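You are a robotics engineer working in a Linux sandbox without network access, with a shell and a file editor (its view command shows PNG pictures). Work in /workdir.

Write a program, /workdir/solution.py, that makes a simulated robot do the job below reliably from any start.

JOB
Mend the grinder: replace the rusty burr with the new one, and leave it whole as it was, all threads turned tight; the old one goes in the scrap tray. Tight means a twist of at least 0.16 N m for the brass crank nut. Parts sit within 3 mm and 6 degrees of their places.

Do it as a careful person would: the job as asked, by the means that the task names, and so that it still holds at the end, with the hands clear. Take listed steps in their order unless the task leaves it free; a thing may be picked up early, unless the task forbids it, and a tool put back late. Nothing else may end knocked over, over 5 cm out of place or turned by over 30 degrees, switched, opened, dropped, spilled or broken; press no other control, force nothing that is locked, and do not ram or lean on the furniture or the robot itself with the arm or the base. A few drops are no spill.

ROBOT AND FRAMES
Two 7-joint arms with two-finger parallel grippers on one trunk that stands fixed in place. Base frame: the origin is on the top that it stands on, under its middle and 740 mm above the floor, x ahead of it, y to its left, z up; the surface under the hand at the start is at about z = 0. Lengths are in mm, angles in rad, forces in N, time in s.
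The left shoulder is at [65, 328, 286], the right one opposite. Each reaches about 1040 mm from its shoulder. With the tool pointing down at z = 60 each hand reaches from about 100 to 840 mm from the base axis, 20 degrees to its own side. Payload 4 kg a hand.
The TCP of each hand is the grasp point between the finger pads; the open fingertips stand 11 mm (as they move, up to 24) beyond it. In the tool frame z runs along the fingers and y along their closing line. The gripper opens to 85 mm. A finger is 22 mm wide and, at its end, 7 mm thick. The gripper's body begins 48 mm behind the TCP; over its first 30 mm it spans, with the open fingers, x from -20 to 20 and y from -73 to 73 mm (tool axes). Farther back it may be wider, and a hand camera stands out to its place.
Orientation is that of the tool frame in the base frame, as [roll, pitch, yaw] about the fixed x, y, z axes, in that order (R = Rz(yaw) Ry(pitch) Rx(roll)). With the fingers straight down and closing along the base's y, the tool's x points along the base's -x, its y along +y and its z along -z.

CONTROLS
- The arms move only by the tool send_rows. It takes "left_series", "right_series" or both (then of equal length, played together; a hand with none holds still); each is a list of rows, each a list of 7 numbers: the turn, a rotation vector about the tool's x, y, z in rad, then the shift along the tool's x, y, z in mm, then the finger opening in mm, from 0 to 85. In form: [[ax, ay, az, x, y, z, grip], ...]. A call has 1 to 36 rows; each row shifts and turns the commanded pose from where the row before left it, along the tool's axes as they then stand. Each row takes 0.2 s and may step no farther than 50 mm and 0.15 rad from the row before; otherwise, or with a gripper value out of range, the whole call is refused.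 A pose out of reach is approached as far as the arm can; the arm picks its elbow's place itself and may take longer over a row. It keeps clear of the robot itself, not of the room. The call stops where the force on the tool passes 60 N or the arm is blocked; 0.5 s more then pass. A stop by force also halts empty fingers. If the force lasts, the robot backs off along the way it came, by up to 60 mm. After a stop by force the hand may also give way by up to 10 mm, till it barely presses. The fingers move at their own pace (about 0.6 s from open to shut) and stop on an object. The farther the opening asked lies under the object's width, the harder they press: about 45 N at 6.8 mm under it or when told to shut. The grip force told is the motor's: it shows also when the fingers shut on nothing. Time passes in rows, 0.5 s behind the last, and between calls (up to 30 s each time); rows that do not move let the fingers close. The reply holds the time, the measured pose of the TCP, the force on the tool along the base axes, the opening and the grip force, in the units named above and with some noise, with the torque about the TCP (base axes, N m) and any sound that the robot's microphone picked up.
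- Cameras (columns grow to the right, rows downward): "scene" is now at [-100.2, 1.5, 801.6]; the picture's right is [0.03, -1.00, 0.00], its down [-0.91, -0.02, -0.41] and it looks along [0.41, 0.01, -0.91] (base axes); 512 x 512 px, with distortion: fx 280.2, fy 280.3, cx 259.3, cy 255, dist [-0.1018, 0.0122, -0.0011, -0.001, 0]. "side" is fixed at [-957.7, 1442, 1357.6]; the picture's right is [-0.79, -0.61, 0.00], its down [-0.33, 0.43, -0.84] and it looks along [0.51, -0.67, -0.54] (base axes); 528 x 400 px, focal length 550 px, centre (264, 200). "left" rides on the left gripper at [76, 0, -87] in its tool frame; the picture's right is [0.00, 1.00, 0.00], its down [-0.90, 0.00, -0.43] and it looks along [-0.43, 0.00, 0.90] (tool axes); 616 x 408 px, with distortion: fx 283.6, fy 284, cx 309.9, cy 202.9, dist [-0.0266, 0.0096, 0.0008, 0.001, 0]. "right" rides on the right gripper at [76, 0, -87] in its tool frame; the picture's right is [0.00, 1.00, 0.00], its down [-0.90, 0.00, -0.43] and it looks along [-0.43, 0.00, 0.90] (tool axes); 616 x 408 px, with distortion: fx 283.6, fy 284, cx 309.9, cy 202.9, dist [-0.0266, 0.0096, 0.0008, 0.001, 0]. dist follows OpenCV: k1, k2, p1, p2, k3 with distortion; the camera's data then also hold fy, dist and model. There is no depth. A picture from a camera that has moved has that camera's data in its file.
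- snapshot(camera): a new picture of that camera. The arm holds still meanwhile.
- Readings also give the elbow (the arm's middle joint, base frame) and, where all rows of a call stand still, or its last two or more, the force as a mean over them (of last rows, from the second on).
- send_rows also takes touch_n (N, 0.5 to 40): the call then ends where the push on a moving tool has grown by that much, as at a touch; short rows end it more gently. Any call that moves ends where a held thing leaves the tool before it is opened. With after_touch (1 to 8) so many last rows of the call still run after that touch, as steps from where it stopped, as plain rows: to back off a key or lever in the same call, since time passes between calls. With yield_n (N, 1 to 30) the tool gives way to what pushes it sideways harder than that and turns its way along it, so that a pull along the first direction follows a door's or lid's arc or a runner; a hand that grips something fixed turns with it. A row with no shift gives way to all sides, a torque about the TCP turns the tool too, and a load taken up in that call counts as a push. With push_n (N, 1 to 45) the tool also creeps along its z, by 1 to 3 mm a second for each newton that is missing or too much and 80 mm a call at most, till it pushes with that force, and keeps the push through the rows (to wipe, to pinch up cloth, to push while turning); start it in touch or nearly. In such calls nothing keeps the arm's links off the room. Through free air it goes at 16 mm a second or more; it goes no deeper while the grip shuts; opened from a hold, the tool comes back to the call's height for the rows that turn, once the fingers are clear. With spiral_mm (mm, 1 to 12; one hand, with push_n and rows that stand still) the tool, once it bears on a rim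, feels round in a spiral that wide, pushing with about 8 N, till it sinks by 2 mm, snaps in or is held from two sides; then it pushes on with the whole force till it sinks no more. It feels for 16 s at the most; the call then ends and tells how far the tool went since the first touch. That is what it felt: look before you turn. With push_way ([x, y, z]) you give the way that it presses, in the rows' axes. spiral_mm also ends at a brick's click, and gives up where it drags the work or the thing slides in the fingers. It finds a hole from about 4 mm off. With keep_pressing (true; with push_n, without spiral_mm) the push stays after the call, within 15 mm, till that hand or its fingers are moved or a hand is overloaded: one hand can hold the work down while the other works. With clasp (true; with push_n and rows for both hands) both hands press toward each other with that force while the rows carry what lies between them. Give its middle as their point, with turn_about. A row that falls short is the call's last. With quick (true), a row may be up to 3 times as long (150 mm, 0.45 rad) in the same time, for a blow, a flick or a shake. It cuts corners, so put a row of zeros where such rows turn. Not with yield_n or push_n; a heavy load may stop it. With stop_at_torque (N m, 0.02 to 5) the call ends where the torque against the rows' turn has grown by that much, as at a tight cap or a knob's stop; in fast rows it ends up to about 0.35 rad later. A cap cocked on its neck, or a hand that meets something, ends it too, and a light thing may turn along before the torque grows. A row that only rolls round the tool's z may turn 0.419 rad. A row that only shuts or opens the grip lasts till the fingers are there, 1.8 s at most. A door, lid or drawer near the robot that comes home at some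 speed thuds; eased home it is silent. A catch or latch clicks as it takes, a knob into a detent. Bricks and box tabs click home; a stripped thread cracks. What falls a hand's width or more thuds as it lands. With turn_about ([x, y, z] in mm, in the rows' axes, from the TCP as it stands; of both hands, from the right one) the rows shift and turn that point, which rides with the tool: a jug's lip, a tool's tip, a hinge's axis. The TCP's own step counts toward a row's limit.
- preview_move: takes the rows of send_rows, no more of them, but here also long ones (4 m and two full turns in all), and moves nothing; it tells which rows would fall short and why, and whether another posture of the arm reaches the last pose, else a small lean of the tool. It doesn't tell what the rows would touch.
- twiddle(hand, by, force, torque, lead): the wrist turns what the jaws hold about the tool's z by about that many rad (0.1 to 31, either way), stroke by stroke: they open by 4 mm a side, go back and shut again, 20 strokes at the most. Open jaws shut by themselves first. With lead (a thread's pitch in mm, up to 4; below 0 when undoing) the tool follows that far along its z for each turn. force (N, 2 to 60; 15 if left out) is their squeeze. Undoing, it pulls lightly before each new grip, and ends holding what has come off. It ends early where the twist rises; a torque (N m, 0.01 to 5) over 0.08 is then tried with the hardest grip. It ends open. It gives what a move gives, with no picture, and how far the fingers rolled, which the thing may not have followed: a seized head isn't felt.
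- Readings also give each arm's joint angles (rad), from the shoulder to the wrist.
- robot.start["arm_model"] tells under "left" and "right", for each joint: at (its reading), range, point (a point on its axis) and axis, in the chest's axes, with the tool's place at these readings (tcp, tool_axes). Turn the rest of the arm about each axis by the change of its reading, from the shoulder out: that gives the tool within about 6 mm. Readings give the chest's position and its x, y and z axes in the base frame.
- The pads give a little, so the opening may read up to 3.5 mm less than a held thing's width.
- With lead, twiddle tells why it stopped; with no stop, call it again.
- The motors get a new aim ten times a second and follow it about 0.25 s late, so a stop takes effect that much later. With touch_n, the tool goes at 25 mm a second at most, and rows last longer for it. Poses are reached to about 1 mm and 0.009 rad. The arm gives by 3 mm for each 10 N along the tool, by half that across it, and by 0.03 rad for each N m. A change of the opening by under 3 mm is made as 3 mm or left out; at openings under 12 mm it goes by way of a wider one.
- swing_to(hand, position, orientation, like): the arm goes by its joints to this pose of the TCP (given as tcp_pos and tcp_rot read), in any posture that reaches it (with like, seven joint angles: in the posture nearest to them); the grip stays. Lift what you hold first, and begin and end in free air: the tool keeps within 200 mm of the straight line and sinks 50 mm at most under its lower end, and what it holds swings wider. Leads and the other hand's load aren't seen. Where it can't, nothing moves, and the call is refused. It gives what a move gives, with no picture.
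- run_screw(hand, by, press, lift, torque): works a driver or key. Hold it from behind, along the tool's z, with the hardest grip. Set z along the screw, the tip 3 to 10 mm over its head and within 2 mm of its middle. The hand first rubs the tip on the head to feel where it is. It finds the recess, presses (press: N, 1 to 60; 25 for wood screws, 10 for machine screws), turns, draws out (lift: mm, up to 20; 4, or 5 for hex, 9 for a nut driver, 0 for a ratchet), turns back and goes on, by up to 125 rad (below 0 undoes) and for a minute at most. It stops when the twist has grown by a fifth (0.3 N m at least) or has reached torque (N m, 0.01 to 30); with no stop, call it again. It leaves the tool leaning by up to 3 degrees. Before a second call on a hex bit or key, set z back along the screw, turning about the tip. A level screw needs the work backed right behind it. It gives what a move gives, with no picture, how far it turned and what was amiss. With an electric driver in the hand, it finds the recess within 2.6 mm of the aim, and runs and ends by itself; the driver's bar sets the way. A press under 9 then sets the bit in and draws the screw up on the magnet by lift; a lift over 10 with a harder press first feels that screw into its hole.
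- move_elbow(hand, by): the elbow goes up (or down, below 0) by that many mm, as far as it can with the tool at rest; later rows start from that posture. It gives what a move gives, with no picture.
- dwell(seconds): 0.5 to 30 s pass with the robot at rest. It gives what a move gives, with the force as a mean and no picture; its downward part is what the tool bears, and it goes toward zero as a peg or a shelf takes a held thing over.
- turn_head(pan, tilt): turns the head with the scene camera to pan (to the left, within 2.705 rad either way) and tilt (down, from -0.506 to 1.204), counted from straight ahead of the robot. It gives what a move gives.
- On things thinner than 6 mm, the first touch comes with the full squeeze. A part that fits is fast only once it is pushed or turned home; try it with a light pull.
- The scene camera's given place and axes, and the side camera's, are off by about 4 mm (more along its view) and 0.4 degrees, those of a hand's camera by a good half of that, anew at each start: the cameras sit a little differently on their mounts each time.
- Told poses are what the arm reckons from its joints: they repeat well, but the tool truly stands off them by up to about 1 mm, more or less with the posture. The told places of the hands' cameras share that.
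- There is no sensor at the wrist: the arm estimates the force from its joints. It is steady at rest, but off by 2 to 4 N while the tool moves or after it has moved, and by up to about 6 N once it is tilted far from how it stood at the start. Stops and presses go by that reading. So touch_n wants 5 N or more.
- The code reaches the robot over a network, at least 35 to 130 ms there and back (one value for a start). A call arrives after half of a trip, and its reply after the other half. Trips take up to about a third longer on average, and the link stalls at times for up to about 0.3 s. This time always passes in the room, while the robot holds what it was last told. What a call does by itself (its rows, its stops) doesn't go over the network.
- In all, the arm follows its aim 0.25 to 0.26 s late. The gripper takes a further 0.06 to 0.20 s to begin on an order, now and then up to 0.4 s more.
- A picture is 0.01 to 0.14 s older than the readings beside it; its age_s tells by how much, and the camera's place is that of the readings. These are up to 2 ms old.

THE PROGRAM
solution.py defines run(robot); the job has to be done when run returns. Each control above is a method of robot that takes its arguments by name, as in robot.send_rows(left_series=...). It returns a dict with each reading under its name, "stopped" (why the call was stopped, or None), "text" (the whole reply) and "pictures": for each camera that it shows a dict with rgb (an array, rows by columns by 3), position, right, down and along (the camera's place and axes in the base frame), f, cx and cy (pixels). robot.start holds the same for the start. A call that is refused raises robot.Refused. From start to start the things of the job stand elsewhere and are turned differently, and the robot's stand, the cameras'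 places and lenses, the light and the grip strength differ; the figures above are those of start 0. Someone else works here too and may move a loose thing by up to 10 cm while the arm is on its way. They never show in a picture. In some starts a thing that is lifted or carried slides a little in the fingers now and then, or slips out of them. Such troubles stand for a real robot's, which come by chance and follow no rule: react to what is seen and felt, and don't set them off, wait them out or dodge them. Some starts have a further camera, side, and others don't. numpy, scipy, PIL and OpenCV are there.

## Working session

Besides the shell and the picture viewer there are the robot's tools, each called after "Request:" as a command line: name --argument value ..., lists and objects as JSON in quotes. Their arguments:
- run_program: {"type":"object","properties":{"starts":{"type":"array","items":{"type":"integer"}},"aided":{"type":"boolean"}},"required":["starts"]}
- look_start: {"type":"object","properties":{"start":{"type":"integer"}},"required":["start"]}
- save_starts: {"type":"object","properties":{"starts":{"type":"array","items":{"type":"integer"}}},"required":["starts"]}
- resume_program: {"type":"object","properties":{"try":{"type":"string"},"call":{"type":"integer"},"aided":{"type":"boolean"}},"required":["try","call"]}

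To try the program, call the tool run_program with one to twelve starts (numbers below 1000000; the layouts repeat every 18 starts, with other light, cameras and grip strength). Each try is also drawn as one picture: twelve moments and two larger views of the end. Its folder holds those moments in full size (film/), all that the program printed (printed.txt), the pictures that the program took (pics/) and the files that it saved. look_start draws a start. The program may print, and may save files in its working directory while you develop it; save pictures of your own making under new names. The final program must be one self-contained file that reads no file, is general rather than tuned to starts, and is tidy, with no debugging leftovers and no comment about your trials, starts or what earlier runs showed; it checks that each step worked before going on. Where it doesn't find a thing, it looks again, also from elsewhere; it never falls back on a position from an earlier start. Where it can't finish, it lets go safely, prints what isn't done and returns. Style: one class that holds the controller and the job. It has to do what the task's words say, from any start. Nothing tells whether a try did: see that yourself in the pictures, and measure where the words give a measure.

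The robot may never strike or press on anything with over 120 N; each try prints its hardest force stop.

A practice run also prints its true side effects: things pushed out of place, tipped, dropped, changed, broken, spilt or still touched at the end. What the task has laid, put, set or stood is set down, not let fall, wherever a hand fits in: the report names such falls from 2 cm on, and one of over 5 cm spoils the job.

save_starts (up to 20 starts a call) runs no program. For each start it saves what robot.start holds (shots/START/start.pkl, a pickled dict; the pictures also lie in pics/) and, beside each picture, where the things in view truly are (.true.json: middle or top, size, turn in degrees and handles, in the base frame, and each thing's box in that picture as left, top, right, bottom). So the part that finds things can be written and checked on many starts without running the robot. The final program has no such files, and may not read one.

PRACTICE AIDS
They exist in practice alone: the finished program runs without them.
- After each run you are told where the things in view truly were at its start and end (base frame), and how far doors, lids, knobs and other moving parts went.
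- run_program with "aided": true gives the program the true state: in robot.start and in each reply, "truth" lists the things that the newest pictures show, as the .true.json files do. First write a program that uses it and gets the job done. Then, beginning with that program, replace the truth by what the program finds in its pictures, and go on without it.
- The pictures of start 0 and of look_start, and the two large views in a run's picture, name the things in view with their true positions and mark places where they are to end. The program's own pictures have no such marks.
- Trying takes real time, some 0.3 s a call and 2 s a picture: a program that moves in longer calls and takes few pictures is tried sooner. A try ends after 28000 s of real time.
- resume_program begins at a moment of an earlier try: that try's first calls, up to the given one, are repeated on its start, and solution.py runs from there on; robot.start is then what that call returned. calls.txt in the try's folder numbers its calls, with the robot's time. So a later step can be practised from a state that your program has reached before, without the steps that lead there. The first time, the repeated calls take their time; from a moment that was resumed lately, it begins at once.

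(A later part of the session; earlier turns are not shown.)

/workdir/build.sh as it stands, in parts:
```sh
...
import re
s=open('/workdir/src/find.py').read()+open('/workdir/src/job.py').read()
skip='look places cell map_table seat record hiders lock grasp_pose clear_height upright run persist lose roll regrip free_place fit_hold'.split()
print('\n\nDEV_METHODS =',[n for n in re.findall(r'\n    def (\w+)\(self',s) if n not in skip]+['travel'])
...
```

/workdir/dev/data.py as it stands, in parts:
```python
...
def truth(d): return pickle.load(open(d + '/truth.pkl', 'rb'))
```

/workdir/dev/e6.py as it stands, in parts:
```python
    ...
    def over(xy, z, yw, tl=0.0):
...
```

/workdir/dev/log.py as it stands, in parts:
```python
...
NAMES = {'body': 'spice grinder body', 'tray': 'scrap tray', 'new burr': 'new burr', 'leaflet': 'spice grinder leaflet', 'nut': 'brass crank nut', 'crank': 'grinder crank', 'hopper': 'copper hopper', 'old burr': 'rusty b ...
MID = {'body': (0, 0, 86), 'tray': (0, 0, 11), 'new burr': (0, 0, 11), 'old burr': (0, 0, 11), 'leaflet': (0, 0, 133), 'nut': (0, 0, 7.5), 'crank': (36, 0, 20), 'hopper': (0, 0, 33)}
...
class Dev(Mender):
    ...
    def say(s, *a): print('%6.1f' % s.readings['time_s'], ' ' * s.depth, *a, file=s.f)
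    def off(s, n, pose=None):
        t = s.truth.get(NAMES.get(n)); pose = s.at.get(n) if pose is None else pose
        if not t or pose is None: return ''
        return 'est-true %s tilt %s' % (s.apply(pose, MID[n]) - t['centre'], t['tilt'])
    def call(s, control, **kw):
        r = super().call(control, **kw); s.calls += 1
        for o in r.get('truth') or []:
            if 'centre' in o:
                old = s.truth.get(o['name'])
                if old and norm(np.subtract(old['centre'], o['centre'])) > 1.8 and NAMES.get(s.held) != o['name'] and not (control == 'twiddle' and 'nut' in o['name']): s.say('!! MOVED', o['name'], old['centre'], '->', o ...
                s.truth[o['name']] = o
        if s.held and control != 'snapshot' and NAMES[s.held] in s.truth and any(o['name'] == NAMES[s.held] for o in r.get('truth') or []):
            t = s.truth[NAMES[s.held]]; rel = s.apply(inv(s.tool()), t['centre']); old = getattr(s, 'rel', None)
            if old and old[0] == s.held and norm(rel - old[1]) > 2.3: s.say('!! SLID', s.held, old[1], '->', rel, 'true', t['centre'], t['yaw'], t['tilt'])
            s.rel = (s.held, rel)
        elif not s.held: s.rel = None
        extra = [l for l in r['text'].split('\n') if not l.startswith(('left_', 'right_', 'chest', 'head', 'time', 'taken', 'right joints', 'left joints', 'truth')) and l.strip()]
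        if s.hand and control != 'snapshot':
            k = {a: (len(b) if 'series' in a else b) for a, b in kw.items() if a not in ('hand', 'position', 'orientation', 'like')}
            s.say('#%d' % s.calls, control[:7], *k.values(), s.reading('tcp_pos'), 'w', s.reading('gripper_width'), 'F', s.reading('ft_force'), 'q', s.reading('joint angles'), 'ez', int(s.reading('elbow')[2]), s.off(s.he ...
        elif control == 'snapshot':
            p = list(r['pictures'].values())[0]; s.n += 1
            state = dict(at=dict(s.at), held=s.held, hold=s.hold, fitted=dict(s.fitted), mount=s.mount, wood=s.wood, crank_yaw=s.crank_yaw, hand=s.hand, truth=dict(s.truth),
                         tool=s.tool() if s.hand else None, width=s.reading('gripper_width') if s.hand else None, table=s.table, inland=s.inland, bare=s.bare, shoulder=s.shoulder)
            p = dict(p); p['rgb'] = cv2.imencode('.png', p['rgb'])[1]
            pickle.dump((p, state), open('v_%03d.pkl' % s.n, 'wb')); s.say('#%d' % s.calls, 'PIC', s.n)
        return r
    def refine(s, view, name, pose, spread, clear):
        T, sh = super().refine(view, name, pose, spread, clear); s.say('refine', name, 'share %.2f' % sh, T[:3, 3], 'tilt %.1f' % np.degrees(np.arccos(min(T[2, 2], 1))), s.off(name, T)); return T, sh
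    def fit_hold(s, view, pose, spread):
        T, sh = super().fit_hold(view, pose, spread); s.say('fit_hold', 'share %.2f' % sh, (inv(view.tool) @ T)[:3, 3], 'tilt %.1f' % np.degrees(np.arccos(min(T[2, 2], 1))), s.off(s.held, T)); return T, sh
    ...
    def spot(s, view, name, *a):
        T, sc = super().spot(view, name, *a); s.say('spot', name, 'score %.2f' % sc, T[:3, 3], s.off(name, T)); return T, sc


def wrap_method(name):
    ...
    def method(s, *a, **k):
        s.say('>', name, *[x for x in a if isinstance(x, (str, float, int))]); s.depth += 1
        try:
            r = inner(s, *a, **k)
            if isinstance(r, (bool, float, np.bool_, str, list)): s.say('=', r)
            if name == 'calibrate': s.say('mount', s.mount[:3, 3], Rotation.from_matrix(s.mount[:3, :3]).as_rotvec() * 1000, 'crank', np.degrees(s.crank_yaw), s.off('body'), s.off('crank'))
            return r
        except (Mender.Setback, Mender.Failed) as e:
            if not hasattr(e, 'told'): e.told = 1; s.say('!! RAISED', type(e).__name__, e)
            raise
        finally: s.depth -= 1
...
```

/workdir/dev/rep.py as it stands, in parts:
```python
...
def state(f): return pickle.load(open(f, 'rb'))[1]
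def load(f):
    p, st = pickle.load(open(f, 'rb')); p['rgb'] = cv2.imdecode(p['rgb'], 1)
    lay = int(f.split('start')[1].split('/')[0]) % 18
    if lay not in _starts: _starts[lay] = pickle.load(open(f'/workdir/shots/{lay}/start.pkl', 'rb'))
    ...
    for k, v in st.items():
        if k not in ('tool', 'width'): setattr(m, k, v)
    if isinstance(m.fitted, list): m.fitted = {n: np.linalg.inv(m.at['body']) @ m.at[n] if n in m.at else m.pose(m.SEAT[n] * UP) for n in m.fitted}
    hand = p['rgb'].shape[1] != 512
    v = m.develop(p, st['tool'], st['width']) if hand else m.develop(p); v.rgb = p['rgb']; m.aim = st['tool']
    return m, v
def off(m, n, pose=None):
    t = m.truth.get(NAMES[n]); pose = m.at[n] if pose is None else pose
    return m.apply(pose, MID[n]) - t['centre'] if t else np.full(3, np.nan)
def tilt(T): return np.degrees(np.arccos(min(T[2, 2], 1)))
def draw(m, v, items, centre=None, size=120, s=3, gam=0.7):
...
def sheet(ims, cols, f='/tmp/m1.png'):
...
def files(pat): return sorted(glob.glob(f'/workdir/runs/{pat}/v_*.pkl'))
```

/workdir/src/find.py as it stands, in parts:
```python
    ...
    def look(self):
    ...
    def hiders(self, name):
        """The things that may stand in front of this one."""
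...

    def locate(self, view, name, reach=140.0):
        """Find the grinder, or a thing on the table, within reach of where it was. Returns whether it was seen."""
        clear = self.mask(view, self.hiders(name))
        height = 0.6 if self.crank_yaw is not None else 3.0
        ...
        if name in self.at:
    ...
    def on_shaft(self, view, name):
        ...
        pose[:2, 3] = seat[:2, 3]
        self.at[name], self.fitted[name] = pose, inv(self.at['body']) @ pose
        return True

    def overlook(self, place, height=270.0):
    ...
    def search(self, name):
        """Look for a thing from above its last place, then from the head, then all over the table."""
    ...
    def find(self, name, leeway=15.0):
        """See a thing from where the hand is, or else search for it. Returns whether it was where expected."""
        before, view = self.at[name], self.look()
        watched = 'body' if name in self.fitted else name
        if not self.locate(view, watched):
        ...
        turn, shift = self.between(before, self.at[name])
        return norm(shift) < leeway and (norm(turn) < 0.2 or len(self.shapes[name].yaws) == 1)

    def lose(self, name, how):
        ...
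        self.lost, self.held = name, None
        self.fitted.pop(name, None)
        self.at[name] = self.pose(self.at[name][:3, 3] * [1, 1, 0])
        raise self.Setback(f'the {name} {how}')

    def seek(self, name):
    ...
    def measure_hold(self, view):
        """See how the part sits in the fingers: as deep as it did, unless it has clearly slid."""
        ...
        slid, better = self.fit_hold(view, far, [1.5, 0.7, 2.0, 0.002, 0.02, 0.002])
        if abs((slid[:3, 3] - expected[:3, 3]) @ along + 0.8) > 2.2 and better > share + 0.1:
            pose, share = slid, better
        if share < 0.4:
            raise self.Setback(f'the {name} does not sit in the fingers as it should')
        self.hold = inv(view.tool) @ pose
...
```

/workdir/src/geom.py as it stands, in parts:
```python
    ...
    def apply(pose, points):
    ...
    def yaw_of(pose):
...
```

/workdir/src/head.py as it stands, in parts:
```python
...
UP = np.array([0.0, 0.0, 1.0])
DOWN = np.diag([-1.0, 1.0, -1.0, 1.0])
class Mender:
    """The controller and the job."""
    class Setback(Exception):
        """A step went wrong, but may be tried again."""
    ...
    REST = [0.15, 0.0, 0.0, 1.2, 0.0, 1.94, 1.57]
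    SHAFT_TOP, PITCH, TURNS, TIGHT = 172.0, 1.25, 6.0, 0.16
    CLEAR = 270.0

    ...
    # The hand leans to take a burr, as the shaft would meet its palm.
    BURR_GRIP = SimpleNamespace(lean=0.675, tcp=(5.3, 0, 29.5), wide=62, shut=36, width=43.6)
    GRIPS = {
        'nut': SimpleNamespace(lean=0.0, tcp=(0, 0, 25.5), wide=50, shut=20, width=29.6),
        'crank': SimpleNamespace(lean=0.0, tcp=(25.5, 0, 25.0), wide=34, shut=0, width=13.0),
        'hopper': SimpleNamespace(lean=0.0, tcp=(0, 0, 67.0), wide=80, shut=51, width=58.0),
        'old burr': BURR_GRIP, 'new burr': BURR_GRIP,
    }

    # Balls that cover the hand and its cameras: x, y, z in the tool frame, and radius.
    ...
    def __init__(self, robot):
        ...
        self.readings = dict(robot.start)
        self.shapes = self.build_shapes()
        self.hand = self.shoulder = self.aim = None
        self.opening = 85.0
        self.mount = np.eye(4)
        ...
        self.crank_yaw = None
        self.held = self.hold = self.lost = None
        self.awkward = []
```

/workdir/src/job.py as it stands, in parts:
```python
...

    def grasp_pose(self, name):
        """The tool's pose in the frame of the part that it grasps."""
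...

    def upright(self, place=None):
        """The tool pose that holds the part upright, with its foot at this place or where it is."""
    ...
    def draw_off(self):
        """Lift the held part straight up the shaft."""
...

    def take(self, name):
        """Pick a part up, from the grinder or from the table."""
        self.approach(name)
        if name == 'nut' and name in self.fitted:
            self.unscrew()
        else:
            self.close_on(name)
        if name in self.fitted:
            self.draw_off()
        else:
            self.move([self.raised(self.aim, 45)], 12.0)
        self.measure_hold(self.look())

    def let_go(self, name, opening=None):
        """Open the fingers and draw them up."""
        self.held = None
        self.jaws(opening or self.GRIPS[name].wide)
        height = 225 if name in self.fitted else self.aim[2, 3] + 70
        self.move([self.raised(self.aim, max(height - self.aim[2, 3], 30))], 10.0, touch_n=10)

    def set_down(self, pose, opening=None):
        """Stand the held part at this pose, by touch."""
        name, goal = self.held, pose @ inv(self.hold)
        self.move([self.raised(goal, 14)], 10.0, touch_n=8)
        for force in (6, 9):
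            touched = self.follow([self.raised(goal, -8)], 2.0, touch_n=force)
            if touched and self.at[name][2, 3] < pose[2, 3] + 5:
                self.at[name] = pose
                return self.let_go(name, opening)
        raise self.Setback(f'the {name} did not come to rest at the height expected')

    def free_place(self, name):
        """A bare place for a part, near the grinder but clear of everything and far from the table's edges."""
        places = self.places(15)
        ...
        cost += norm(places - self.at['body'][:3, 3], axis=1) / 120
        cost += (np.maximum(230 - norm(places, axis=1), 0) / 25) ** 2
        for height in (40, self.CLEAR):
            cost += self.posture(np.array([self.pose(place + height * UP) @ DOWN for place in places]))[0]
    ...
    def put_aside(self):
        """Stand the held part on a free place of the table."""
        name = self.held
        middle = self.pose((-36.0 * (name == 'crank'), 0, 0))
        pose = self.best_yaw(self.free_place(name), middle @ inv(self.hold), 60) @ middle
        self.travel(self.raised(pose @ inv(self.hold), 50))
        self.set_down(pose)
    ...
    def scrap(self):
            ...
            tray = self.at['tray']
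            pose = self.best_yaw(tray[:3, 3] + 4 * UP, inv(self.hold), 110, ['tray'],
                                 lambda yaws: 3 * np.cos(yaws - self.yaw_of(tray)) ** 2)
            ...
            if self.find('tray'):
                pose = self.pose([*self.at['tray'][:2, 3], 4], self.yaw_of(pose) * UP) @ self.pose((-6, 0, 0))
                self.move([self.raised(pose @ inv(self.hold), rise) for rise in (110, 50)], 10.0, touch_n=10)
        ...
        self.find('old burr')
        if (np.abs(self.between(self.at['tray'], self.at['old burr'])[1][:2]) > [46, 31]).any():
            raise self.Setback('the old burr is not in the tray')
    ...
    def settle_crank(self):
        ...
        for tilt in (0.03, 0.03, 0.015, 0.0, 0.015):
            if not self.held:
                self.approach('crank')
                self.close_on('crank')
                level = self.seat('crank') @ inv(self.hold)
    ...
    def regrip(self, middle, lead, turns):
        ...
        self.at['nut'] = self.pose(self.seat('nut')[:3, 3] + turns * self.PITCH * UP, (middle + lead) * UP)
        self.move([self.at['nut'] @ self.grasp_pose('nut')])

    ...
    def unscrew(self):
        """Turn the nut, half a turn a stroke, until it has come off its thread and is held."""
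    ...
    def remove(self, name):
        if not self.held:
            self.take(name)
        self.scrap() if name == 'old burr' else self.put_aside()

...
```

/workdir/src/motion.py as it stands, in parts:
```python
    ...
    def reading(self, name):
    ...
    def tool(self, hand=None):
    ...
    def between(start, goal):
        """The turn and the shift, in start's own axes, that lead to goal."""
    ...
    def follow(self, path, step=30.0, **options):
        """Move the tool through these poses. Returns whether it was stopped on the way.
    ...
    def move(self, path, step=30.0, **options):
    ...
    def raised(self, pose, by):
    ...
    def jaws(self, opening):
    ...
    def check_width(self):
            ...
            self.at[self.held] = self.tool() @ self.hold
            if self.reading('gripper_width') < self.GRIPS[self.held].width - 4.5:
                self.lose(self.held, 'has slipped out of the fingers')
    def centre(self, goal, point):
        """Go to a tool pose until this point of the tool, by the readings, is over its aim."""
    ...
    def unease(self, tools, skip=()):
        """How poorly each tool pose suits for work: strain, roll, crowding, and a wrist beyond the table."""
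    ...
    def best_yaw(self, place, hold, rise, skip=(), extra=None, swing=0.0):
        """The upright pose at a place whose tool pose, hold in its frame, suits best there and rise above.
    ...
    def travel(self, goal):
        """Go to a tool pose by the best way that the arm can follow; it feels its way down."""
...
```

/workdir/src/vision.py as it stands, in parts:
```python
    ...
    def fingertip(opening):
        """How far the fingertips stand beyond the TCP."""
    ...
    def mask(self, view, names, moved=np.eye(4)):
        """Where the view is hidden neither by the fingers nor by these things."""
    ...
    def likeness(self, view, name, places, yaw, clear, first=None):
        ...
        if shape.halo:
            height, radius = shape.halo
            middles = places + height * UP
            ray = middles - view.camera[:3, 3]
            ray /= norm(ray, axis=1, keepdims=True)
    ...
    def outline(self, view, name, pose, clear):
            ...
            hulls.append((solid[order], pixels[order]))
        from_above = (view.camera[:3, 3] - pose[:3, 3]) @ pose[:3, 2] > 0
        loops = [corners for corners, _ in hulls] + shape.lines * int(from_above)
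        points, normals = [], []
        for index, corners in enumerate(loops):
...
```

```bash
cd /workdir && cp -r src src_bak2
cat > src/models.py <<'E'
    # ------------------------------------------------------------------ the things

    @staticmethod
    def shape(solids, lines=(), probes=(), halo=None, turns=1, period=2 * np.pi, bulk=None):
        """A thing, as the cameras see it and as the hand has to keep clear of it.

        solids are convex and give its outline; lines are closed edges on its faces, anticlockwise from outside.
        probes are points of a material; halo is the middle and radius of a circle clear of the first material.
        turns is the number of yaws worth telling apart within period; bulk is the room that it takes.
        """
        bulk = bulk or solids
        return SimpleNamespace(solids=solids, lines=lines, probes=probes, halo=halo, bulk=bulk, lie=np.eye(4),
                               faces=[np.unique(ConvexHull(solid).equations.round(3), axis=0) for solid in bulk],
                               yaws=np.arange(turns) * period / turns)

    def build_shapes(self):
        ring, grid, shape = self.ring, self.grid, self.shape

        def lathe(*profile, x=0.0):
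            return np.vstack([ring(radius, z, x) for radius, z in profile])

        def rounded(half_x, half_y, radius, z):
            corner = ring(radius, z, count=24)
            return corner + np.sign(corner.round(6)) * [half_x - radius, half_y - radius, 0]

        def on_page(along, up):
            points = grid(along, up)
            return np.column_stack([points[:, 0], 150 * points[:, 1] - 96, 265 * points[:, 1]])

        burr = [lathe((21.5, 0), (22, 0.6), (22, 12.5), (11, 22))], [ring(5.5, 21.5), ring(5.5, 0)[::-1]]
        return {
            'body': shape(
                [grid([-60, 60], [-60, 60], [66, 70.7])],
                [ring(3.35, 74.4, x, y, 16) for x, y in grid([-48, 48], [-48, 48])],
                [('dark', ring(54, 72, count=16)), ('dark', ring(42, 72, count=12))], (50 * UP, 135), 30, np.pi / 2,
                [np.vstack([grid([-68, 68], [-68, 68], [0, 14]), grid([-60, 60], [-60, 60], [self.PLATE])]),
                 lathe((5, self.PLATE), (5, self.SHAFT_TOP))]),
            'nut': shape(
                [lathe((14.6, 5.1), (15.1, 5.7), (15.1, 14.4), (14.6, 15)), lathe((8.3, 0), (8.3, 5.1))],
                [ring(4.55, 14.8), ring(4.3, 0)[::-1], ring(8.3, 0)[::-1]],
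                [('brass', ring(8, 10, count=10))], (10 * UP, 24)),
            'crank': shape(
                [lathe((11.5, 0.5), (11.5, 12.7)), grid([8, 78], [-6.5, 6.5], [0.5, 5]),
                 lathe((7, 10), (12, 17), (12, 32), (10.5, 36.5), (7, 39.3), (3, 40), x=72.5)],
                [ring(4.6, 12.7), ring(4.6, 0.5)[::-1]],
                [('dark', ring(7, 8, count=8)), ('brass', ring(6, 28, 72, count=8)),
                 ('dark', grid(np.arange(14, 40, 5), [-3, 3], [4])), ('no dark', ring(23, 6, count=12)[2:11])],
                turns=48),
            'hopper': shape(
                [lathe((26.4, 0.3), (26.4, 22), (19, 36)), lathe((19, 40), (29, 54.5), (29.1, 66))],
                [ring(25.9, 66), ring(23.3, 0.3)[::-1]],
                [('copper', np.vstack([ring(16, z, count=8) for z in (15, 33, 52)]))], (33 * UP, 54)),
            'new burr': shape(*burr, [('steel', ring(14, 13, count=12))], (11 * UP, 34)),
            'old burr': shape(*burr, [('rust', ring(14, 13, count=12))], (11 * UP, 34)),
            'tray': shape(
                [np.vstack([rounded(62, 47, 10, 0), rounded(65, 50, 12, 20)])], [],
                [('red', ring(38, 10, count=12)), ('red', grid(np.linspace(-56, 56, 5), np.linspace(-41, 41, 4), [14])),
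                 ('no red', np.vstack([grid([-76, 76], [-40, 0, 40], [11]), grid([-52, 0, 52], [-61, 61], [11])]))],
                turns=12, period=np.pi,
                bulk=[wall * [side, side, 1] for side in (1, -1)
                      for wall in (grid([60, 65], [-50, 50], [0, 22]), grid([-65, 65], [45, 50], [0, 22]))]),
            'leaflet': shape(
                [np.vstack([grid([-210, 210], [-96, 96], [0]), grid([-210, 210], [54], [265])])], [],
                [('no wood', ring(60, 30, count=8)),
                 ('paper', on_page(np.linspace(-195, 195, 9), np.linspace(0.06, 0.94, 6))),
                 ('no paper', np.vstack([on_page([-235, 235], np.linspace(0.1, 0.9, 5)),
                                         on_page(np.linspace(-190, 190, 7), [-0.07, 1.08])])),
                 ('no wood', grid(np.linspace(-200, 200, 5), np.linspace(-85, 85, 4), [0])),
                 ('no paper', grid(np.linspace(-200, 200, 9), [-118], [0]))], turns=36),
            'idle hand': shape([grid([-95, 95], [-80, 80], [-330, 15])]),
        }

    def lay(self, name, yaw, tilt, turned):
        """A part that has fallen over by tilt, with the grips that pick it up.

        The first grip leans so that, after a quarter turn about its closing line, it sets the part down as turned.
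        The others only carry a part on its side to a better place.
        """
        part, (contact, width, foot) = self.shapes[name], self.FALLEN_GRIPS[name]
        lie = self.pose(turn=(0, -tilt, 0)) @ self.pose(turn=yaw * UP) @ self.pose(np.negative(contact))
        height = -self.apply(lie, np.vstack(part.solids))[:, 2].min()
        lie = self.raised(lie, height)
        on_side = tilt < 2
        shape = self.shape([self.apply(lie, solid) for solid in part.solids],
                           [self.apply(lie, line) for line in part.lines],
                           [(material, self.apply(lie, points)) for material, points in part.probes],
                           part.halo and (self.apply(lie, part.halo[0]), part.halo[1]), 48 if on_side else 1)
        shape.lie, shape.grips = lie, []
        room = contact[2] - foot if on_side else width / 2
        for yaw, lean, then in [(0.0, -0.6, turned)] + [(0.0, 0.0, shape), (np.pi, 0.0, shape)] * on_side:
            sin, cos = np.sin(-lean), np.cos(lean)
            ahead = min(10 * sin, room - 1.7 - 11 * cos) if lean else 0.0
            tip = np.array([ahead, 0, max(height - 10 * cos, 1.7 + 11 * sin)])
            shape.grips.append(SimpleNamespace(
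                yaw=yaw, lean=lean, tcp=tip + self.fingertip(width) * np.array([-sin, 0, cos]),
                wide=width + 18, shut=width - 8, width=width, then=then))
        return shape

    def build_lies(self, name):
        """The ways that a part can lie on a level surface, upright first."""
        upright = self.shapes[name]
        upright.grips = [self.GRIPS[name]]
        if name == 'crank':
            return [upright] + [self.lay(name, yaw, np.pi / 2, upright) for yaw in (np.pi / 2, -np.pi / 2)]
        on_side = self.lay(name, 0.0, 1.52 if name == 'hopper' else np.pi / 2, upright)
        return [upright, on_side, self.lay(name, 0.0, np.pi, on_side)]

E
python3 - <<'E'
import re
def sub(f, a, b, n=1):
    p='/workdir/src/'+f+'.py'; s=open(p).read(); assert s.count(a)>=1,(f,a); assert n!=1 or s.count(a)==1,(f,a,s.count(a)); open(p,'w').write(s.replace(a,b))
sub('head','''    SHAFT_TOP, PITCH, TURNS, TIGHT = 172.0, 1.25, 6.0, 0.16
''','''    TRAY_FLOOR, PLATE, SHAFT_TOP = 4.0, 72.0, 172.0
    PITCH, TURNS, TIGHT = 1.25, 6.0, 0.16
''')
sub('head','''    BURR_GRIP = SimpleNamespace(lean=0.675, tcp=(5.3, 0, 29.5), wide=62, shut=36, width=43.6)
    GRIPS = {
        'nut': SimpleNamespace(lean=0.0, tcp=(0, 0, 25.5), wide=50, shut=20, width=29.6),
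        'crank': SimpleNamespace(lean=0.0, tcp=(25.5, 0, 25.0), wide=34, shut=0, width=13.0),
        'hopper': SimpleNamespace(lean=0.0, tcp=(0, 0, 67.0), wide=80, shut=51, width=58.0),
        'old burr': BURR_GRIP, 'new burr': BURR_GRIP,
    }
''','''    BURR_GRIP = SimpleNamespace(yaw=0.0, lean=0.675, tcp=(5.3, 0, 27.0), wide=62, shut=36, width=43.6)
    GRIPS = {
        'nut': SimpleNamespace(yaw=0.0, lean=0.0, tcp=(0, 0, 25.5), wide=50, shut=20, width=29.6),
        'crank': SimpleNamespace(yaw=0.0, lean=0.0, tcp=(25.5, 0, 25.0), wide=34, shut=0, width=13.0),
        'hopper': SimpleNamespace(yaw=0.0, lean=0.0, tcp=(0, 0, 67.0), wide=80, shut=51, width=58.0),
        'old burr': BURR_GRIP, 'new burr': BURR_GRIP,
    }

    # For a part that has fallen over: the point gripped, the width there, and the lowest height for a finger.
    FALLEN_GRIPS = {'nut': ((0, 0, 10), 29.6, 0), 'crank': ((72.5, 0, 24.5), 24.0, 5), 'hopper': ((0, 0, 11), 52.8, 0),
                    'old burr': ((0, 0, 6.5), 43.6, 0), 'new burr': ((0, 0, 6.5), 43.6, 0)}
''')
sub('head','''        self.shapes = self.build_shapes()
''','''        self.shapes = self.build_shapes()
        self.lies = {name: self.build_lies(name) for name in self.GRIPS}
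''')
sub('head','''        self.held = self.hold = self.lost = None
''','''        self.grip = self.held = self.hold = self.lost = None
        self.fallen = set()
''')
sub('vision','''            height, radius = shape.halo
            middles = places + height * UP
''','''            middle, radius = shape.halo
            middles = places + self.apply(turn, middle)
''')
sub('vision','''        from_above = (view.camera[:3, 3] - pose[:3, 3]) @ pose[:3, 2] > 0
        loops = [corners for corners, _ in hulls] + shape.lines * int(from_above)
''','''        eye = self.apply(inv(pose), view.camera[:3, 3])
        loops = [corners for corners, _ in hulls]
        loops += [line for line in shape.lines if np.cross(*np.diff(line[:3], axis=0)) @ (eye - line[0]) > 0]
''')
sub('motion','self.GRIPS[self.held].width - 4.5','self.grip.width - 4.5')
sub('find','''    def locate(self, view, name, reach=140.0):
        """Find the grinder, or a thing on the table, within reach of where it was. Returns whether it was seen."""
        clear =''','''    def over(self, name, places, half):
        """Which of the places lie over a thing's level top of this half length and width."""
        if name not in self.at:
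            return np.zeros(len(places), bool)
        return (np.abs(self.apply(inv(self.at[name]), places)[:, :2]) < half).all(1)

    def identify(self, view, name, reach):
        """Find a part that has fallen, any way up, on the table, in the tray or on the grinder's plate."""
        places = self.places(4)
        places = places[norm(places[:, :2] - self.at[name][:2, 3], axis=1) < reach]
        in_tray, on_plate = self.over('tray', places, (58, 43)), self.over('body', places, 60)
        best = (0.5, self.shapes[name], None)
        for height, chosen in ((0.0, ~(in_tray | on_plate)), (self.TRAY_FLOOR, in_tray), (self.PLATE, on_plate)):
            clear = self.mask(view, [other for other in self.hiders(name) if other != 'body' or height < self.PLATE])
            for shape in self.lies[name]:
                self.shapes[name] = shape
                pose, score = self.spot(view, name, places[chosen] + height * UP, 4, clear)
                if score > 0.08:
                    turns = np.arange(-4, 5) * 0.04 if name == 'crank' else shape.yaws
                    pose, share = self.lock(view, name, [pose @ self.pose(turn=turn * UP) for turn in turns], 9, clear)
                    if share > best[0]:
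                        best = (share, shape, pose)
        _, self.shapes[name], pose = best
        if pose is not None:
            self.at[name] = pose
        return pose is not None

    def locate(self, view, name, reach=140.0):
        """Find the grinder, or a thing on the table, within reach of where it was. Returns whether it was seen."""
        if name in self.fallen:
            return self.identify(view, name, reach)
        clear =''')
sub('find','''        self.at[name], self.fitted[name] = pose, inv(self.at['body']) @ pose
''','''        self.at[name], self.fitted[name] = pose, inv(self.at['body']) @ pose
        self.fallen.discard(name)
''')
sub('find','''        before, view = self.at[name], self.look()
''','''        before, shape, view = self.at[name], self.shapes[name], self.look()
''')
sub('find','''        return norm(shift) < leeway and (norm(turn) < 0.2 or len(self.shapes[name].yaws) == 1)
''','''        return self.shapes[name] is shape and norm(shift) < leeway and (norm(turn) < 0.2 or len(shape.yaws) == 1)
''')
sub('find','''        self.fitted.pop(name, None)
''','''        self.fitted.pop(name, None)
        self.fallen.add(name)
        self.shapes[name] = self.lies[name][0]
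''')
sub('find','''        if abs((slid[:3, 3] - expected[:3, 3]) @ along + 0.8) > 2.2 and better > share + 0.1:
            pose, share = slid, better
        if share < 0.4:
''','''        if name != 'crank' and abs((slid[:3, 3] - expected[:3, 3]) @ along + 0.8) > 2.2 and better > share + 0.1:
            pose = slid
        if max(share, better) < 0.4:
''')
s=open('/workdir/src/job.py').read()
a=s.index('    def grasp_pose'); b=s.index('    def upright(')
s=s[:a]+'''    def grasp_pose(self, grip):
        """The tool's pose in the frame of the part that it grasps."""
        return self.pose(grip.tcp, (0, grip.lean, 0)) @ self.pose(turn=grip.yaw * UP) @ DOWN

    def clear_height(self, name):
        """How high a part's foot has to be for it and the fingers to be clear of the grinder."""
        return self.SHAFT_TOP + (26 if name in ('nut', 'crank') else 14)

    def choose_grip(self, name, skip):
        """The grip for a part as it lies: its first one, unless another suits the arm far better."""
        grips = self.shapes[name].grips
        tools = np.array([self.at[name] @ self.grasp_pose(grip) for grip in grips])
        cost = self.unease(tools, skip) + 3 * (np.arange(len(grips)) > 0)
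        cost += [4 * sum(grip is tried for tried in self.tried) for grip in grips]
        return grips[cost.argmin()]

    def aim_at(self, name, yaw):
        """The tool's pose for the chosen grip of a part; a round part is taken as if it stood at this yaw."""
        pose, grasp = self.at[name], self.grasp_pose(self.grip)
        level = self.pose(pose[:3, 3], (yaw if len(self.shapes[name].yaws) == 1 else self.yaw_of(pose)) * UP)
        if name != 'crank':
            self.at[name] = level
        elif name in self.fitted:
            return self.raised(level @ grasp, grasp[0, 3] * pose[2, 0] - 1.5)
        return level @ grasp

    def approach(self, name):
        """Bring the open fingers round a part, on the grinder or on the table."""
        on_grinder = name in self.fitted
        skip = [name] + ['body', *self.fitted] * on_grinder
        if name not in self.at:
            self.search(name)
        for _ in range(5):
            self.grip = self.choose_grip(name, skip)
            self.tried.append(self.grip)
            if self.opening != self.grip.wide:
                self.jaws(self.grip.wide)
            place, grasp = self.at[name][:3, 3], self.grasp_pose(self.grip)
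            rise = max(225 - place[2] - grasp[2, 3], 40) if on_grinder else 70
            yaw = self.yaw_of(self.best_yaw(place, grasp, rise, skip, swing=np.pi / 2 * (name == 'nut' and on_grinder)))
            self.travel(self.raised(self.aim_at(name, yaw), rise))
            if self.find(name):
                goal = self.aim_at(name, yaw)
                self.move([self.raised(goal, rise)])
                self.move([self.raised(goal, 20)], 10.0, touch_n=8)
                self.centre(self.raised(goal, 18), np.zeros(3))
                if on_grinder or self.find(name, 2.5):
                    break
            self.tried.pop()
        else:
            raise self.Setback(f'the {name} does not stay in its place')
        self.aim_at(name, yaw)
        if self.follow([goal], 3.0, touch_n=7) and self.tool()[2, 3] > goal[2, 3] + 2:
            raise self.Setback(f'the fingers met something above the {name}')

    def close_on(self, name, opening=None):
        self.jaws(opening or self.grip.shut)
        if abs(self.reading('gripper_width') - self.grip.width) > 2.5:
            self.jaws(self.grip.wide)
            raise self.Setback(f'the fingers did not close on the {name}')
        self.held, self.hold, self.tried = name, inv(self.tool()) @ self.at[name], []
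        self.hold[1, 3] = 0.0

'''+s[b:]
a=s.index('    def take('); b=s.index('    def set_down(')
s=s[:a]+'''    def take(self, name):
        """Pick a part up, from the grinder or from the table. One that has fallen over is first stood up."""
        for _ in range(8):
            if self.held and name in self.fallen:
                self.put_aside()
            if self.held:
                return
            self.approach(name)
            if name == 'nut' and name in self.fitted:
                self.unscrew()
            else:
                self.close_on(name)
            if self.grip is not self.GRIPS[name]:
                self.move([self.raised(self.aim, 80)], 12.0)
                self.hold = self.hold @ self.shapes[name].lie @ inv(self.grip.then.lie)
                self.shapes[name] = self.grip.then
                continue
            self.fallen.discard(name)
            if name in self.fitted:
                self.draw_off()
            else:
                self.move([self.raised(self.aim, 45)], 12.0)
            self.measure_hold(self.look())
        raise self.Setback(f'the {name} does not stay upright')

    def let_go(self, name, opening=None):
        """Open the fingers and draw them up."""
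        self.held = None
        self.jaws(opening or self.grip.wide)
        height = 225 if name in self.fitted else self.aim[2, 3] + 70
        self.move([self.raised(self.aim, max(height - self.aim[2, 3], 30))], 10.0, touch_n=10)

'''+s[b:]
open('/workdir/src/job.py','w').write(s)
sub('head','''        self.awkward = []
''','''        self.awkward, self.tried = [], []
''')
sub('job','''        cost += (np.maximum(230 - norm(places, axis=1), 0) / 25) ** 2
''','''        from_trunk = np.min([norm(places + share * (self.shoulder * [1, 1, 0] - places), axis=1) for share in (0, 0.2, 0.4)], 0)
        cost += (np.maximum(230 - from_trunk, 0) / 25) ** 2
''')
sub('job','''        name = self.held
        middle = self.pose((-36.0 * (name == 'crank'), 0, 0))
        pose = self.best_yaw(self.free_place(name), middle @ inv(self.hold), 60) @ middle
''','''        name, shape = self.held, self.shapes[self.held]
        place, corners = self.free_place(name), np.vstack(shape.solids)
        middle = self.pose((corners.min(0) + corners.max(0)) * [-0.5, -0.5, 0])

        def next_grip(yaws):
            poses = np.array([self.pose(place, yaw * UP) for yaw in yaws])
            return self.unease(poses @ middle @ self.grasp_pose(shape.grips[0]), [name]) * (len(shape.yaws) > 1)

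        pose = self.best_yaw(place, middle @ inv(self.hold), 60, extra=next_grip) @ middle
''')
sub('job',"tray[:3, 3] + 4 * UP","tray[:3, 3] + self.TRAY_FLOOR * UP")
sub('job',"[*self.at['tray'][:2, 3], 4]","[*self.at['tray'][:2, 3], self.TRAY_FLOOR]")
sub('job',"""(np.abs(self.between(self.at['tray'], self.at['old burr'])[1][:2]) > [46, 31]).any():""","""not self.over('tray', self.at['old burr'][None, :3, 3], (46, 31))[0]:""")
sub('job',"self.grasp_pose('nut')","self.grasp_pose(self.grip)")
sub('job','''        if not self.held:
            self.take(name)
''','''        self.take(name)
''',2)
E
sed -i "s/skip='look /skip='look over aim_at choose_grip /" build.sh
python3 - <<'E'
p='/workdir/dev/log.py'; s=open(p).read()
s=s.replace("return 'est-true %s tilt %s' % (s.apply(pose, MID[n]) - t['centre'], t['tilt'])","return 'est-true %s tilt %s' % (s.apply(pose @ s.shapes[n].lie, MID[n]) - t['centre'], t['tilt'])")
s=s.replace("state = dict(at=dict(s.at),","state = dict(variants={n: s.var(n) for n in s.lies}, fallen=set(s.fallen), at=dict(s.at),")
s=s.replace("    def off(s,","    def var(s, n): return [x is s.shapes[n] for x in s.lies[n]].index(True) if n in s.lies else ''\n    def off(s,")
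s=s.replace("s.say('refine', name, 'share","s.say('refine', name, s.var(name), 'share").replace("s.say('spot', name, 'score","s.say('spot', name, s.var(name), 'score")
s=s.replace("T, sc = super().spot(view, name, *a); s.say(","T, sc = super().spot(view, name, *a)\n        if sc > 0: s.say(").replace("s.off(name, T)); return T, sc","s.off(name, T))\n        return T, sc")
s=s.replace("            if name == 'calibrate':","            if name == 'identify': s.say('IDENT', a[1], r, 'variant', s.var(a[1]), s.off(a[1]))\n            if name == 'close_on' and s.grip is not s.GRIPS[a[0]]: s.say('GRIP', s.grip.lean, s.grip.yaw)\n            if name == 'calibrate':")
open(p,'w').write(s)
p='/workdir/dev/res.py'; s=open(p).read()
s=s.replace("        if k not in ('tool', 'width'): setattr(m, k, v)\n","        if k not in ('tool', 'width'): setattr(m, k, v)\n    for k, v in st.get('variants', {}).items(): m.shapes[k] = m.lies[k][v]\n    m.grip = m.GRIPS[m.held or 'nut']\n")
open(p,'w').write(s)
p='/workdir/dev/rep.py'; s=open(p).read()
s=s.replace("    if isinstance(m.fitted, list)","    for k, v in st.get('variants', {}).items(): m.shapes[k] = m.lies[k][v]\n    if isinstance(m.fitted, list)")
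s=s.replace("return m.apply(pose, MID[n]) - t","return m.apply(pose @ m.shapes[n].lie, MID[n]) - t")
s+='''def var(m, n): return [x is m.shapes[n] for x in m.lies[n]].index(True)
'''
open(p,'w').write(s)
E
./build.sh dev; cat > /tmp/a.py <<'E'
exec(open('/workdir/dev/rep.py').read())
import time
ims=[]
orig=Mender.lock
def lock(s,view,name,*a):
    T,sh=orig(s,view,name,*a); print('   v%d z%.0f %.2f'%(var(s,name),T[2,3],sh),end=''); return T,sh
Mender.lock=lock
for run,ns,name in (('029_start4',(9,10,11,12),'nut'),('029_start12',(31,32,33,34),'old burr'),('029_start14',(36,40,41,33),'crank')):
    for n in ns:
        m,v=load('/workdir/runs/%s/v_%03d.pkl'%(run,n))
        t=m.truth[NAMES[name]]; t0=time.time()
        ok=m.identify(v,name,np.inf)
        print(' |',run,n,t['tilt'],ok,var(m,name),off(m,name),'%.1fs'%(time.time()-t0))
        ims.append(draw(m,v,[(name,m.at[name])],t['centre'],100,3))
sheet(ims,4)
for n in m.lies:
    for sh in m.lies[n][1:]: print(n,[(g.lean,g.tcp) for g in sh.grips[:2]])
E
python3 /tmp/a.py
```

```text
   v0 z-0 0.79   v1 z-0 0.64   v2 z-0 0.86 | 029_start4 9 180 True 2 [-0.1  1.4 -0.5] 0.6s
   v0 z-0 0.46   v1 z0 0.37   v2 z-0 0.84 | 029_start4 10 180 True 2 [-0.   1.8 -0.5] 0.7s
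   v0 z-0 0.37   v1 z-0 0.47   v2 z-0 0.75 | 029_start4 11 180 True 2 [-0.   1.4 -0.6] 0.8s
   v0 z-0 0.83   v1 z-0 0.37   v2 z-0 0.86 | 029_start4 12 180 True 2 [-0.6  1.2 -0.5] 0.7s
   v0 z-0 0.30   v1 z-0 0.44   v2 z-0 0.30   v0 z4 0.95   v1 z4 0.55   v2 z4 0.93 | 029_start12 31 180 True 0 [ 0.2 -0.4  0. ] 1.0s
   v0 z0 0.16   v1 z-0 0.29   v2 z-0 0.10   v0 z4 0.50   v1 z4 0.31   v2 z4 0.75 | 029_start12 32 180 True 2 [ 0.3 -0.1 -0.1] 1.2s
   v0 z0 0.30   v1 z-0 0.36   v2 z-0 0.18   v0 z4 0.89   v1 z4 0.38   v2 z4 0.82 | 029_start12 33 180 True 0 [ 0.2 -0.8  0. ] 0.9s
   v0 z0 0.12   v1 z-0 0.16   v2 z0 0.14   v0 z4 0.61   v1 z4 0.31   v2 z4 0.81 | 029_start12 34 180 True 2 [ 0.1 -0.3 -0.1] 1.2s
   v0 z0 0.43 | 029_start14 36 90 False 0 [19.8 46.6  8. ] 0.8s
   v0 z0 0.51 | 029_start14 40 90 True 0 [ 3.2 12.7  8. ] 0.6s
   v0 z-0 0.64   v2 z0 0.13 | 029_start14 41 90 True 0 [4.3 6.  8. ] 0.7s
   v0 z0 0.91 | 029_start14 33 0 True 0 [ 3.2 -0.6  0.3] 0.5s
nut [(-0.6, array([-13.9,   0. ,  27.1])), (0.0, array([ 0. ,  0. , 28.4]))]
nut [(-0.6, array([-9.1,  0. , 27.1]))]
crank [(-0.6, array([-7.7,  0. , 27.4])), (0.0, array([ 0. ,  0. , 25.7]))]
crank [(-0.6, array([-7.7,  0. , 27.4])), (0.0, array([ 0. ,  0. , 25.7]))]
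hopper [(-0.6, array([-11.2,   0. ,  35.3])), (0.0, array([ 0. ,  0. , 37.1]))]
hopper [(-0.6, array([-5.8,  0. , 63.4]))]
old burr [(-0.6, array([-16.6,   0. ,  31.7])), (0.0, array([ 0. ,  0. , 33.7]))]
old burr [(-0.6, array([-6.6,  0. , 25.9]))]
new burr [(-0.6, array([-16.6,   0. ,  31.7])), (0.0, array([ 0. ,  0. , 33.7]))]
new burr [(-0.6, array([-6.6,  0. , 25.9]))]
```

View /tmp/m1.png

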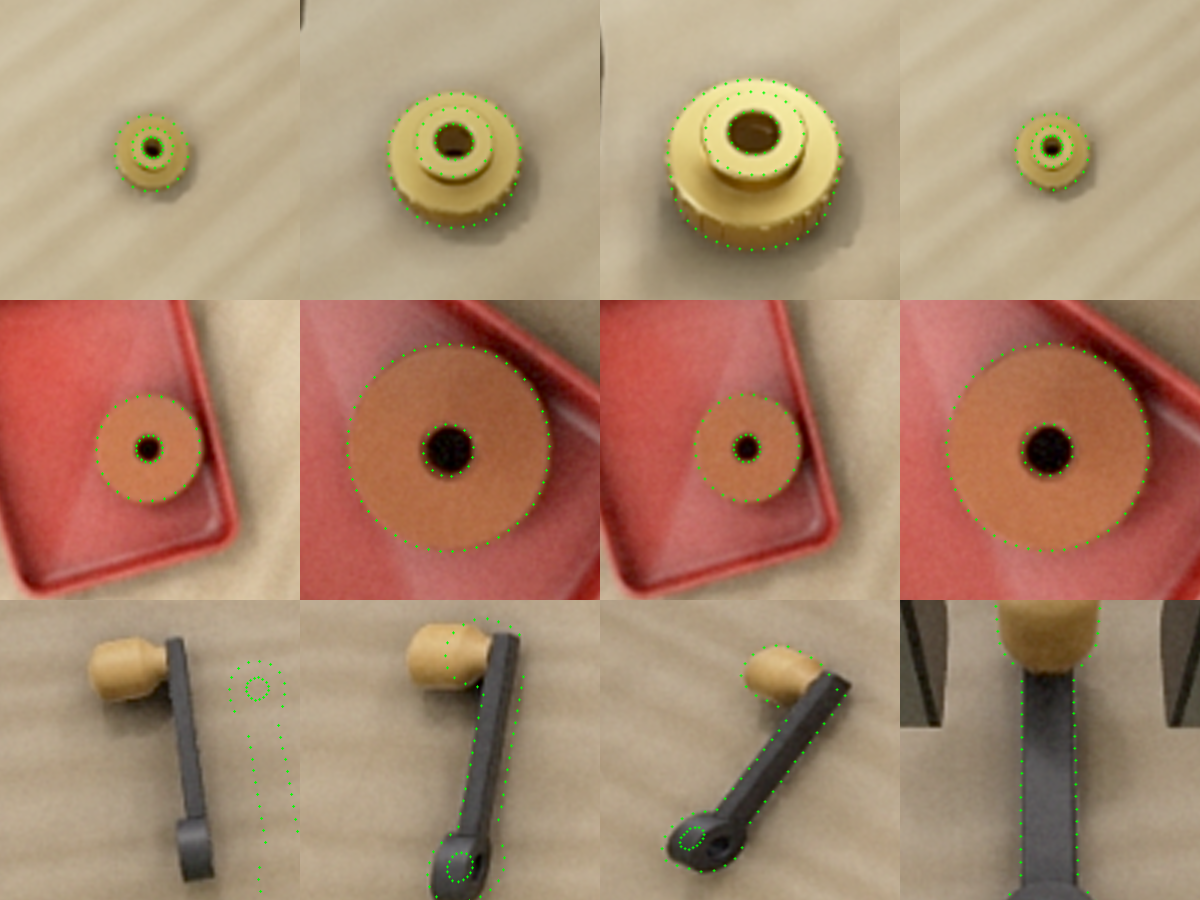

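```bash
cd /workdir && cat > /tmp/ed.py <<'E'
def sub(f, a, b, n=1):
    p='/workdir/src/'+f+'.py'; s=open(p).read(); assert s.count(a)>=1,(f,a); assert n!=1 or s.count(a)==1,(f,a,s.count(a)); open(p,'w').write(s.replace(a,b))
E
cp /tmp/ed.py dev/ed.py; python3 - <<'E'
exec(open('/tmp/ed.py').read())
sub('models','''@ self.pose(np.negative(contact))
        height = -self.apply(lie, np.vstack(part.solids))[:, 2].min()
        lie = self.raised(lie, height)
''','''@ self.pose(-part.probes[0][1].mean(0))
        lie = self.raised(lie, -self.apply(lie, np.vstack(part.solids))[:, 2].min())
''')
sub('models','''            tip = np.array([ahead, 0, max(height - 10 * cos, 1.7 + 11 * sin)])
''','''            tip = self.apply(lie, contact) + [ahead, 0, -10 * cos]
            tip[2] = max(tip[2], 1.7 + 11 * sin)
''')
E
grep -n "refine new burr\|refine old burr\|refine hopper" runs/029_start5/log.txt | head -12 | cut -c1-120; grep -n PIC runs/029_start5/log.txt | awk '{printf "%s:%s ", $2,$NF}'; cat > /tmp/a.py <<'E'
exec(open('/workdir/dev/rep.py').read())
import time
ims=[]
orig=Mender.lock
def lock(s,view,name,*a):
    T,sh=orig(s,view,name,*a); print('   v%d z%.0f %.2f'%(var(s,name),T[2,3],sh),end=''); return T,sh
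Mender.lock=lock
for run,ns,name in (('029_start14',(36,40,41,42),'crank'),):
    for n in ns:
        m,v=load('/workdir/runs/%s/v_%03d.pkl'%(run,n))
        t=m.truth[NAMES[name]]; t0=time.time()
        ok=m.identify(v,name,np.inf)
        print(' |',run,n,t['tilt'],ok,var(m,name),off(m,name),'%.1fs'%(time.time()-t0))
        ims.append(draw(m,v,[(name,m.at[name])],t['centre'],100,3))
for name in ('new burr','old burr','hopper','nut'):
  k=0
  for f in files('029_start5'):
    st=state(f); t=st['truth'].get(NAMES[name])
    if st['tool'] is None or not t or t['centre'][2]>40 or st['held'] or name not in st['at'] or norm(st['tool'][:2,3]-t['centre'][:2])>20 or k>=2: continue
    m,v=load(f); k+=1
    ok=m.identify(v,name,140); print(' |',f[-9:],name,ok,var(m,name),off(m,name))
    ims.append(draw(m,v,[(name,m.at[name])],t['centre'],150,2))
sheet(ims,4)
E
python3 /tmp/a.py
```

```text
244: 233.8       refine hopper share 0.84 [ 627.1 -125.4   72.5] tilt 0.1 est-true [ 0.  -0.4  0.5] tilt 0
273: 267.5      refine hopper share 0.87 [ 450.6 -134.     0.4] tilt 0.0 est-true [-0.4 -0.   0.4] tilt 0
291: 276.5       refine old burr share 1.00 [ 626.9 -125.    75.1] tilt 0.0 est-true [-1.1 -0.   0.1] tilt 0
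347: 323.0      refine old burr share 0.83 [808.6 -95.6   4.2] tilt 0.0 est-true [-0.4 -0.6  0.2] tilt 0
360: 330.5       refine new burr share 0.26 [692.   22.3   0. ] tilt 0.0 est-true [-3.  -2.7  0. ] tilt 0
362: 330.5       refine new burr share 0.88 [694.5  25.3   0.3] tilt 0.0 est-true [-0.5  0.3  0.3] tilt 0
373: 337.4       refine new burr share 0.78 [694.3  25.    0.9] tilt 0.0 est-true [-0.7  0.   0.9] tilt 0
422: 370.6     refine new burr share 0.67 [ 627.6 -124.7   75. ] tilt 0.0 est-true [-0.4 -0.7  0. ] tilt 0
435: 379.9       refine hopper share 0.85 [ 450.4 -134.2    0.7] tilt 0.0 est-true [-0.6 -0.2  0.7] tilt 0
446: 384.9       refine hopper share 0.02 [ 453.4 -134.3    0.7] tilt 0.0 est-true [-49.6 -75.3   0.7] tilt 0
448: 384.9       refine hopper share 0.89 [503.4 -59.7   0.9] tilt 0.0 est-true [ 0.4 -0.7  0.9] tilt 0
456: 387.2       refine hopper share 0.87 [503.2 -59.6   0.8] tilt 0.0 est-true [ 0.2 -0.6  0.8] tilt 0
8.1:1 13.4:2 15.5:3 21.5:4 25.7:5 29.8:6 36.6:7 164.8:8 186.1:9 195.5:10 206.0:11 227.6:12 233.8:13 248.3:14 267.5:15 276.5:16 296.9:17 305.7:18 309.8:19 313.2:20 323.0:21 330.5:22 337.4:23 342.3:24 349.2:25 350.1:26 370.6:27 379.9:28 384.9:29 387.2:30 394.5:31 399.5:32 404.2:33 405.1:34 419.5:35 430.3:36 437.6:37 442.4:38 450.1:39 451.1:40 472.3:41 487.1:42 492.9:43 497.5:44 502.4:45 503.4:46 644.6:47    v0 z0 0.43   v1 z0 0.73 | 029_start14 36 90 True 1 [3.2 0.2 0. ] 1.1s
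   v0 z0 0.51   v1 z0 0.66   v2 z0 0.36 | 029_start14 40 90 True 1 [ 2.9 -1.3  0. ] 0.9s
   v0 z-0 0.64   v1 z0 0.78   v2 z-0 0.29 | 029_start14 41 90 True 1 [ 2.8 -2.   0.1] 1.0s
   v0 z-0 0.21   v1 z0 0.68   v2 z-0 0.14 | 029_start14 42 90 True 1 [ 3.5 -0.8  0.1] 0.9s
   v0 z0 0.86   v1 z0 0.38   v2 z-0 0.52   v0 z72 0.16   v1 z72 0.30   v2 z72 0.16 | v_022.pkl new burr True 0 [-0.5  0.3  0.2]
   v0 z0 0.78   v1 z-0 0.46   v2 z-0 0.45   v0 z72 0.10   v1 z72 0.35   v2 z72 0.15 | v_023.pkl new burr True 0 [-0.7  0.1  0.5]
   v1 z0 0.12   v2 z-0 0.13   v0 z4 0.83   v1 z4 0.34   v2 z4 0.49 | v_021.pkl old burr True 0 [-0.4 -0.6  0.1]
   v0 z-0 0.17   v1 z0 0.16   v2 z0 0.20 | v_015.pkl hopper False 0 [-1. -1.  0.]
   v0 z-0 0.17   v1 z-0 0.22   v2 z0 0.19 | v_028.pkl hopper False 0 [-0.4 -0.   0.4]
   v0 z-0 0.80   v1 z0 0.52   v2 z-0 0.34 | v_009.pkl nut True 0 [-1.  -0.9 -0.5]
   v0 z-0 0.78   v1 z0 0.56   v2 z-0 0.37 | v_042.pkl nut True 0 [-1.1 -0.4 -0.5]
```

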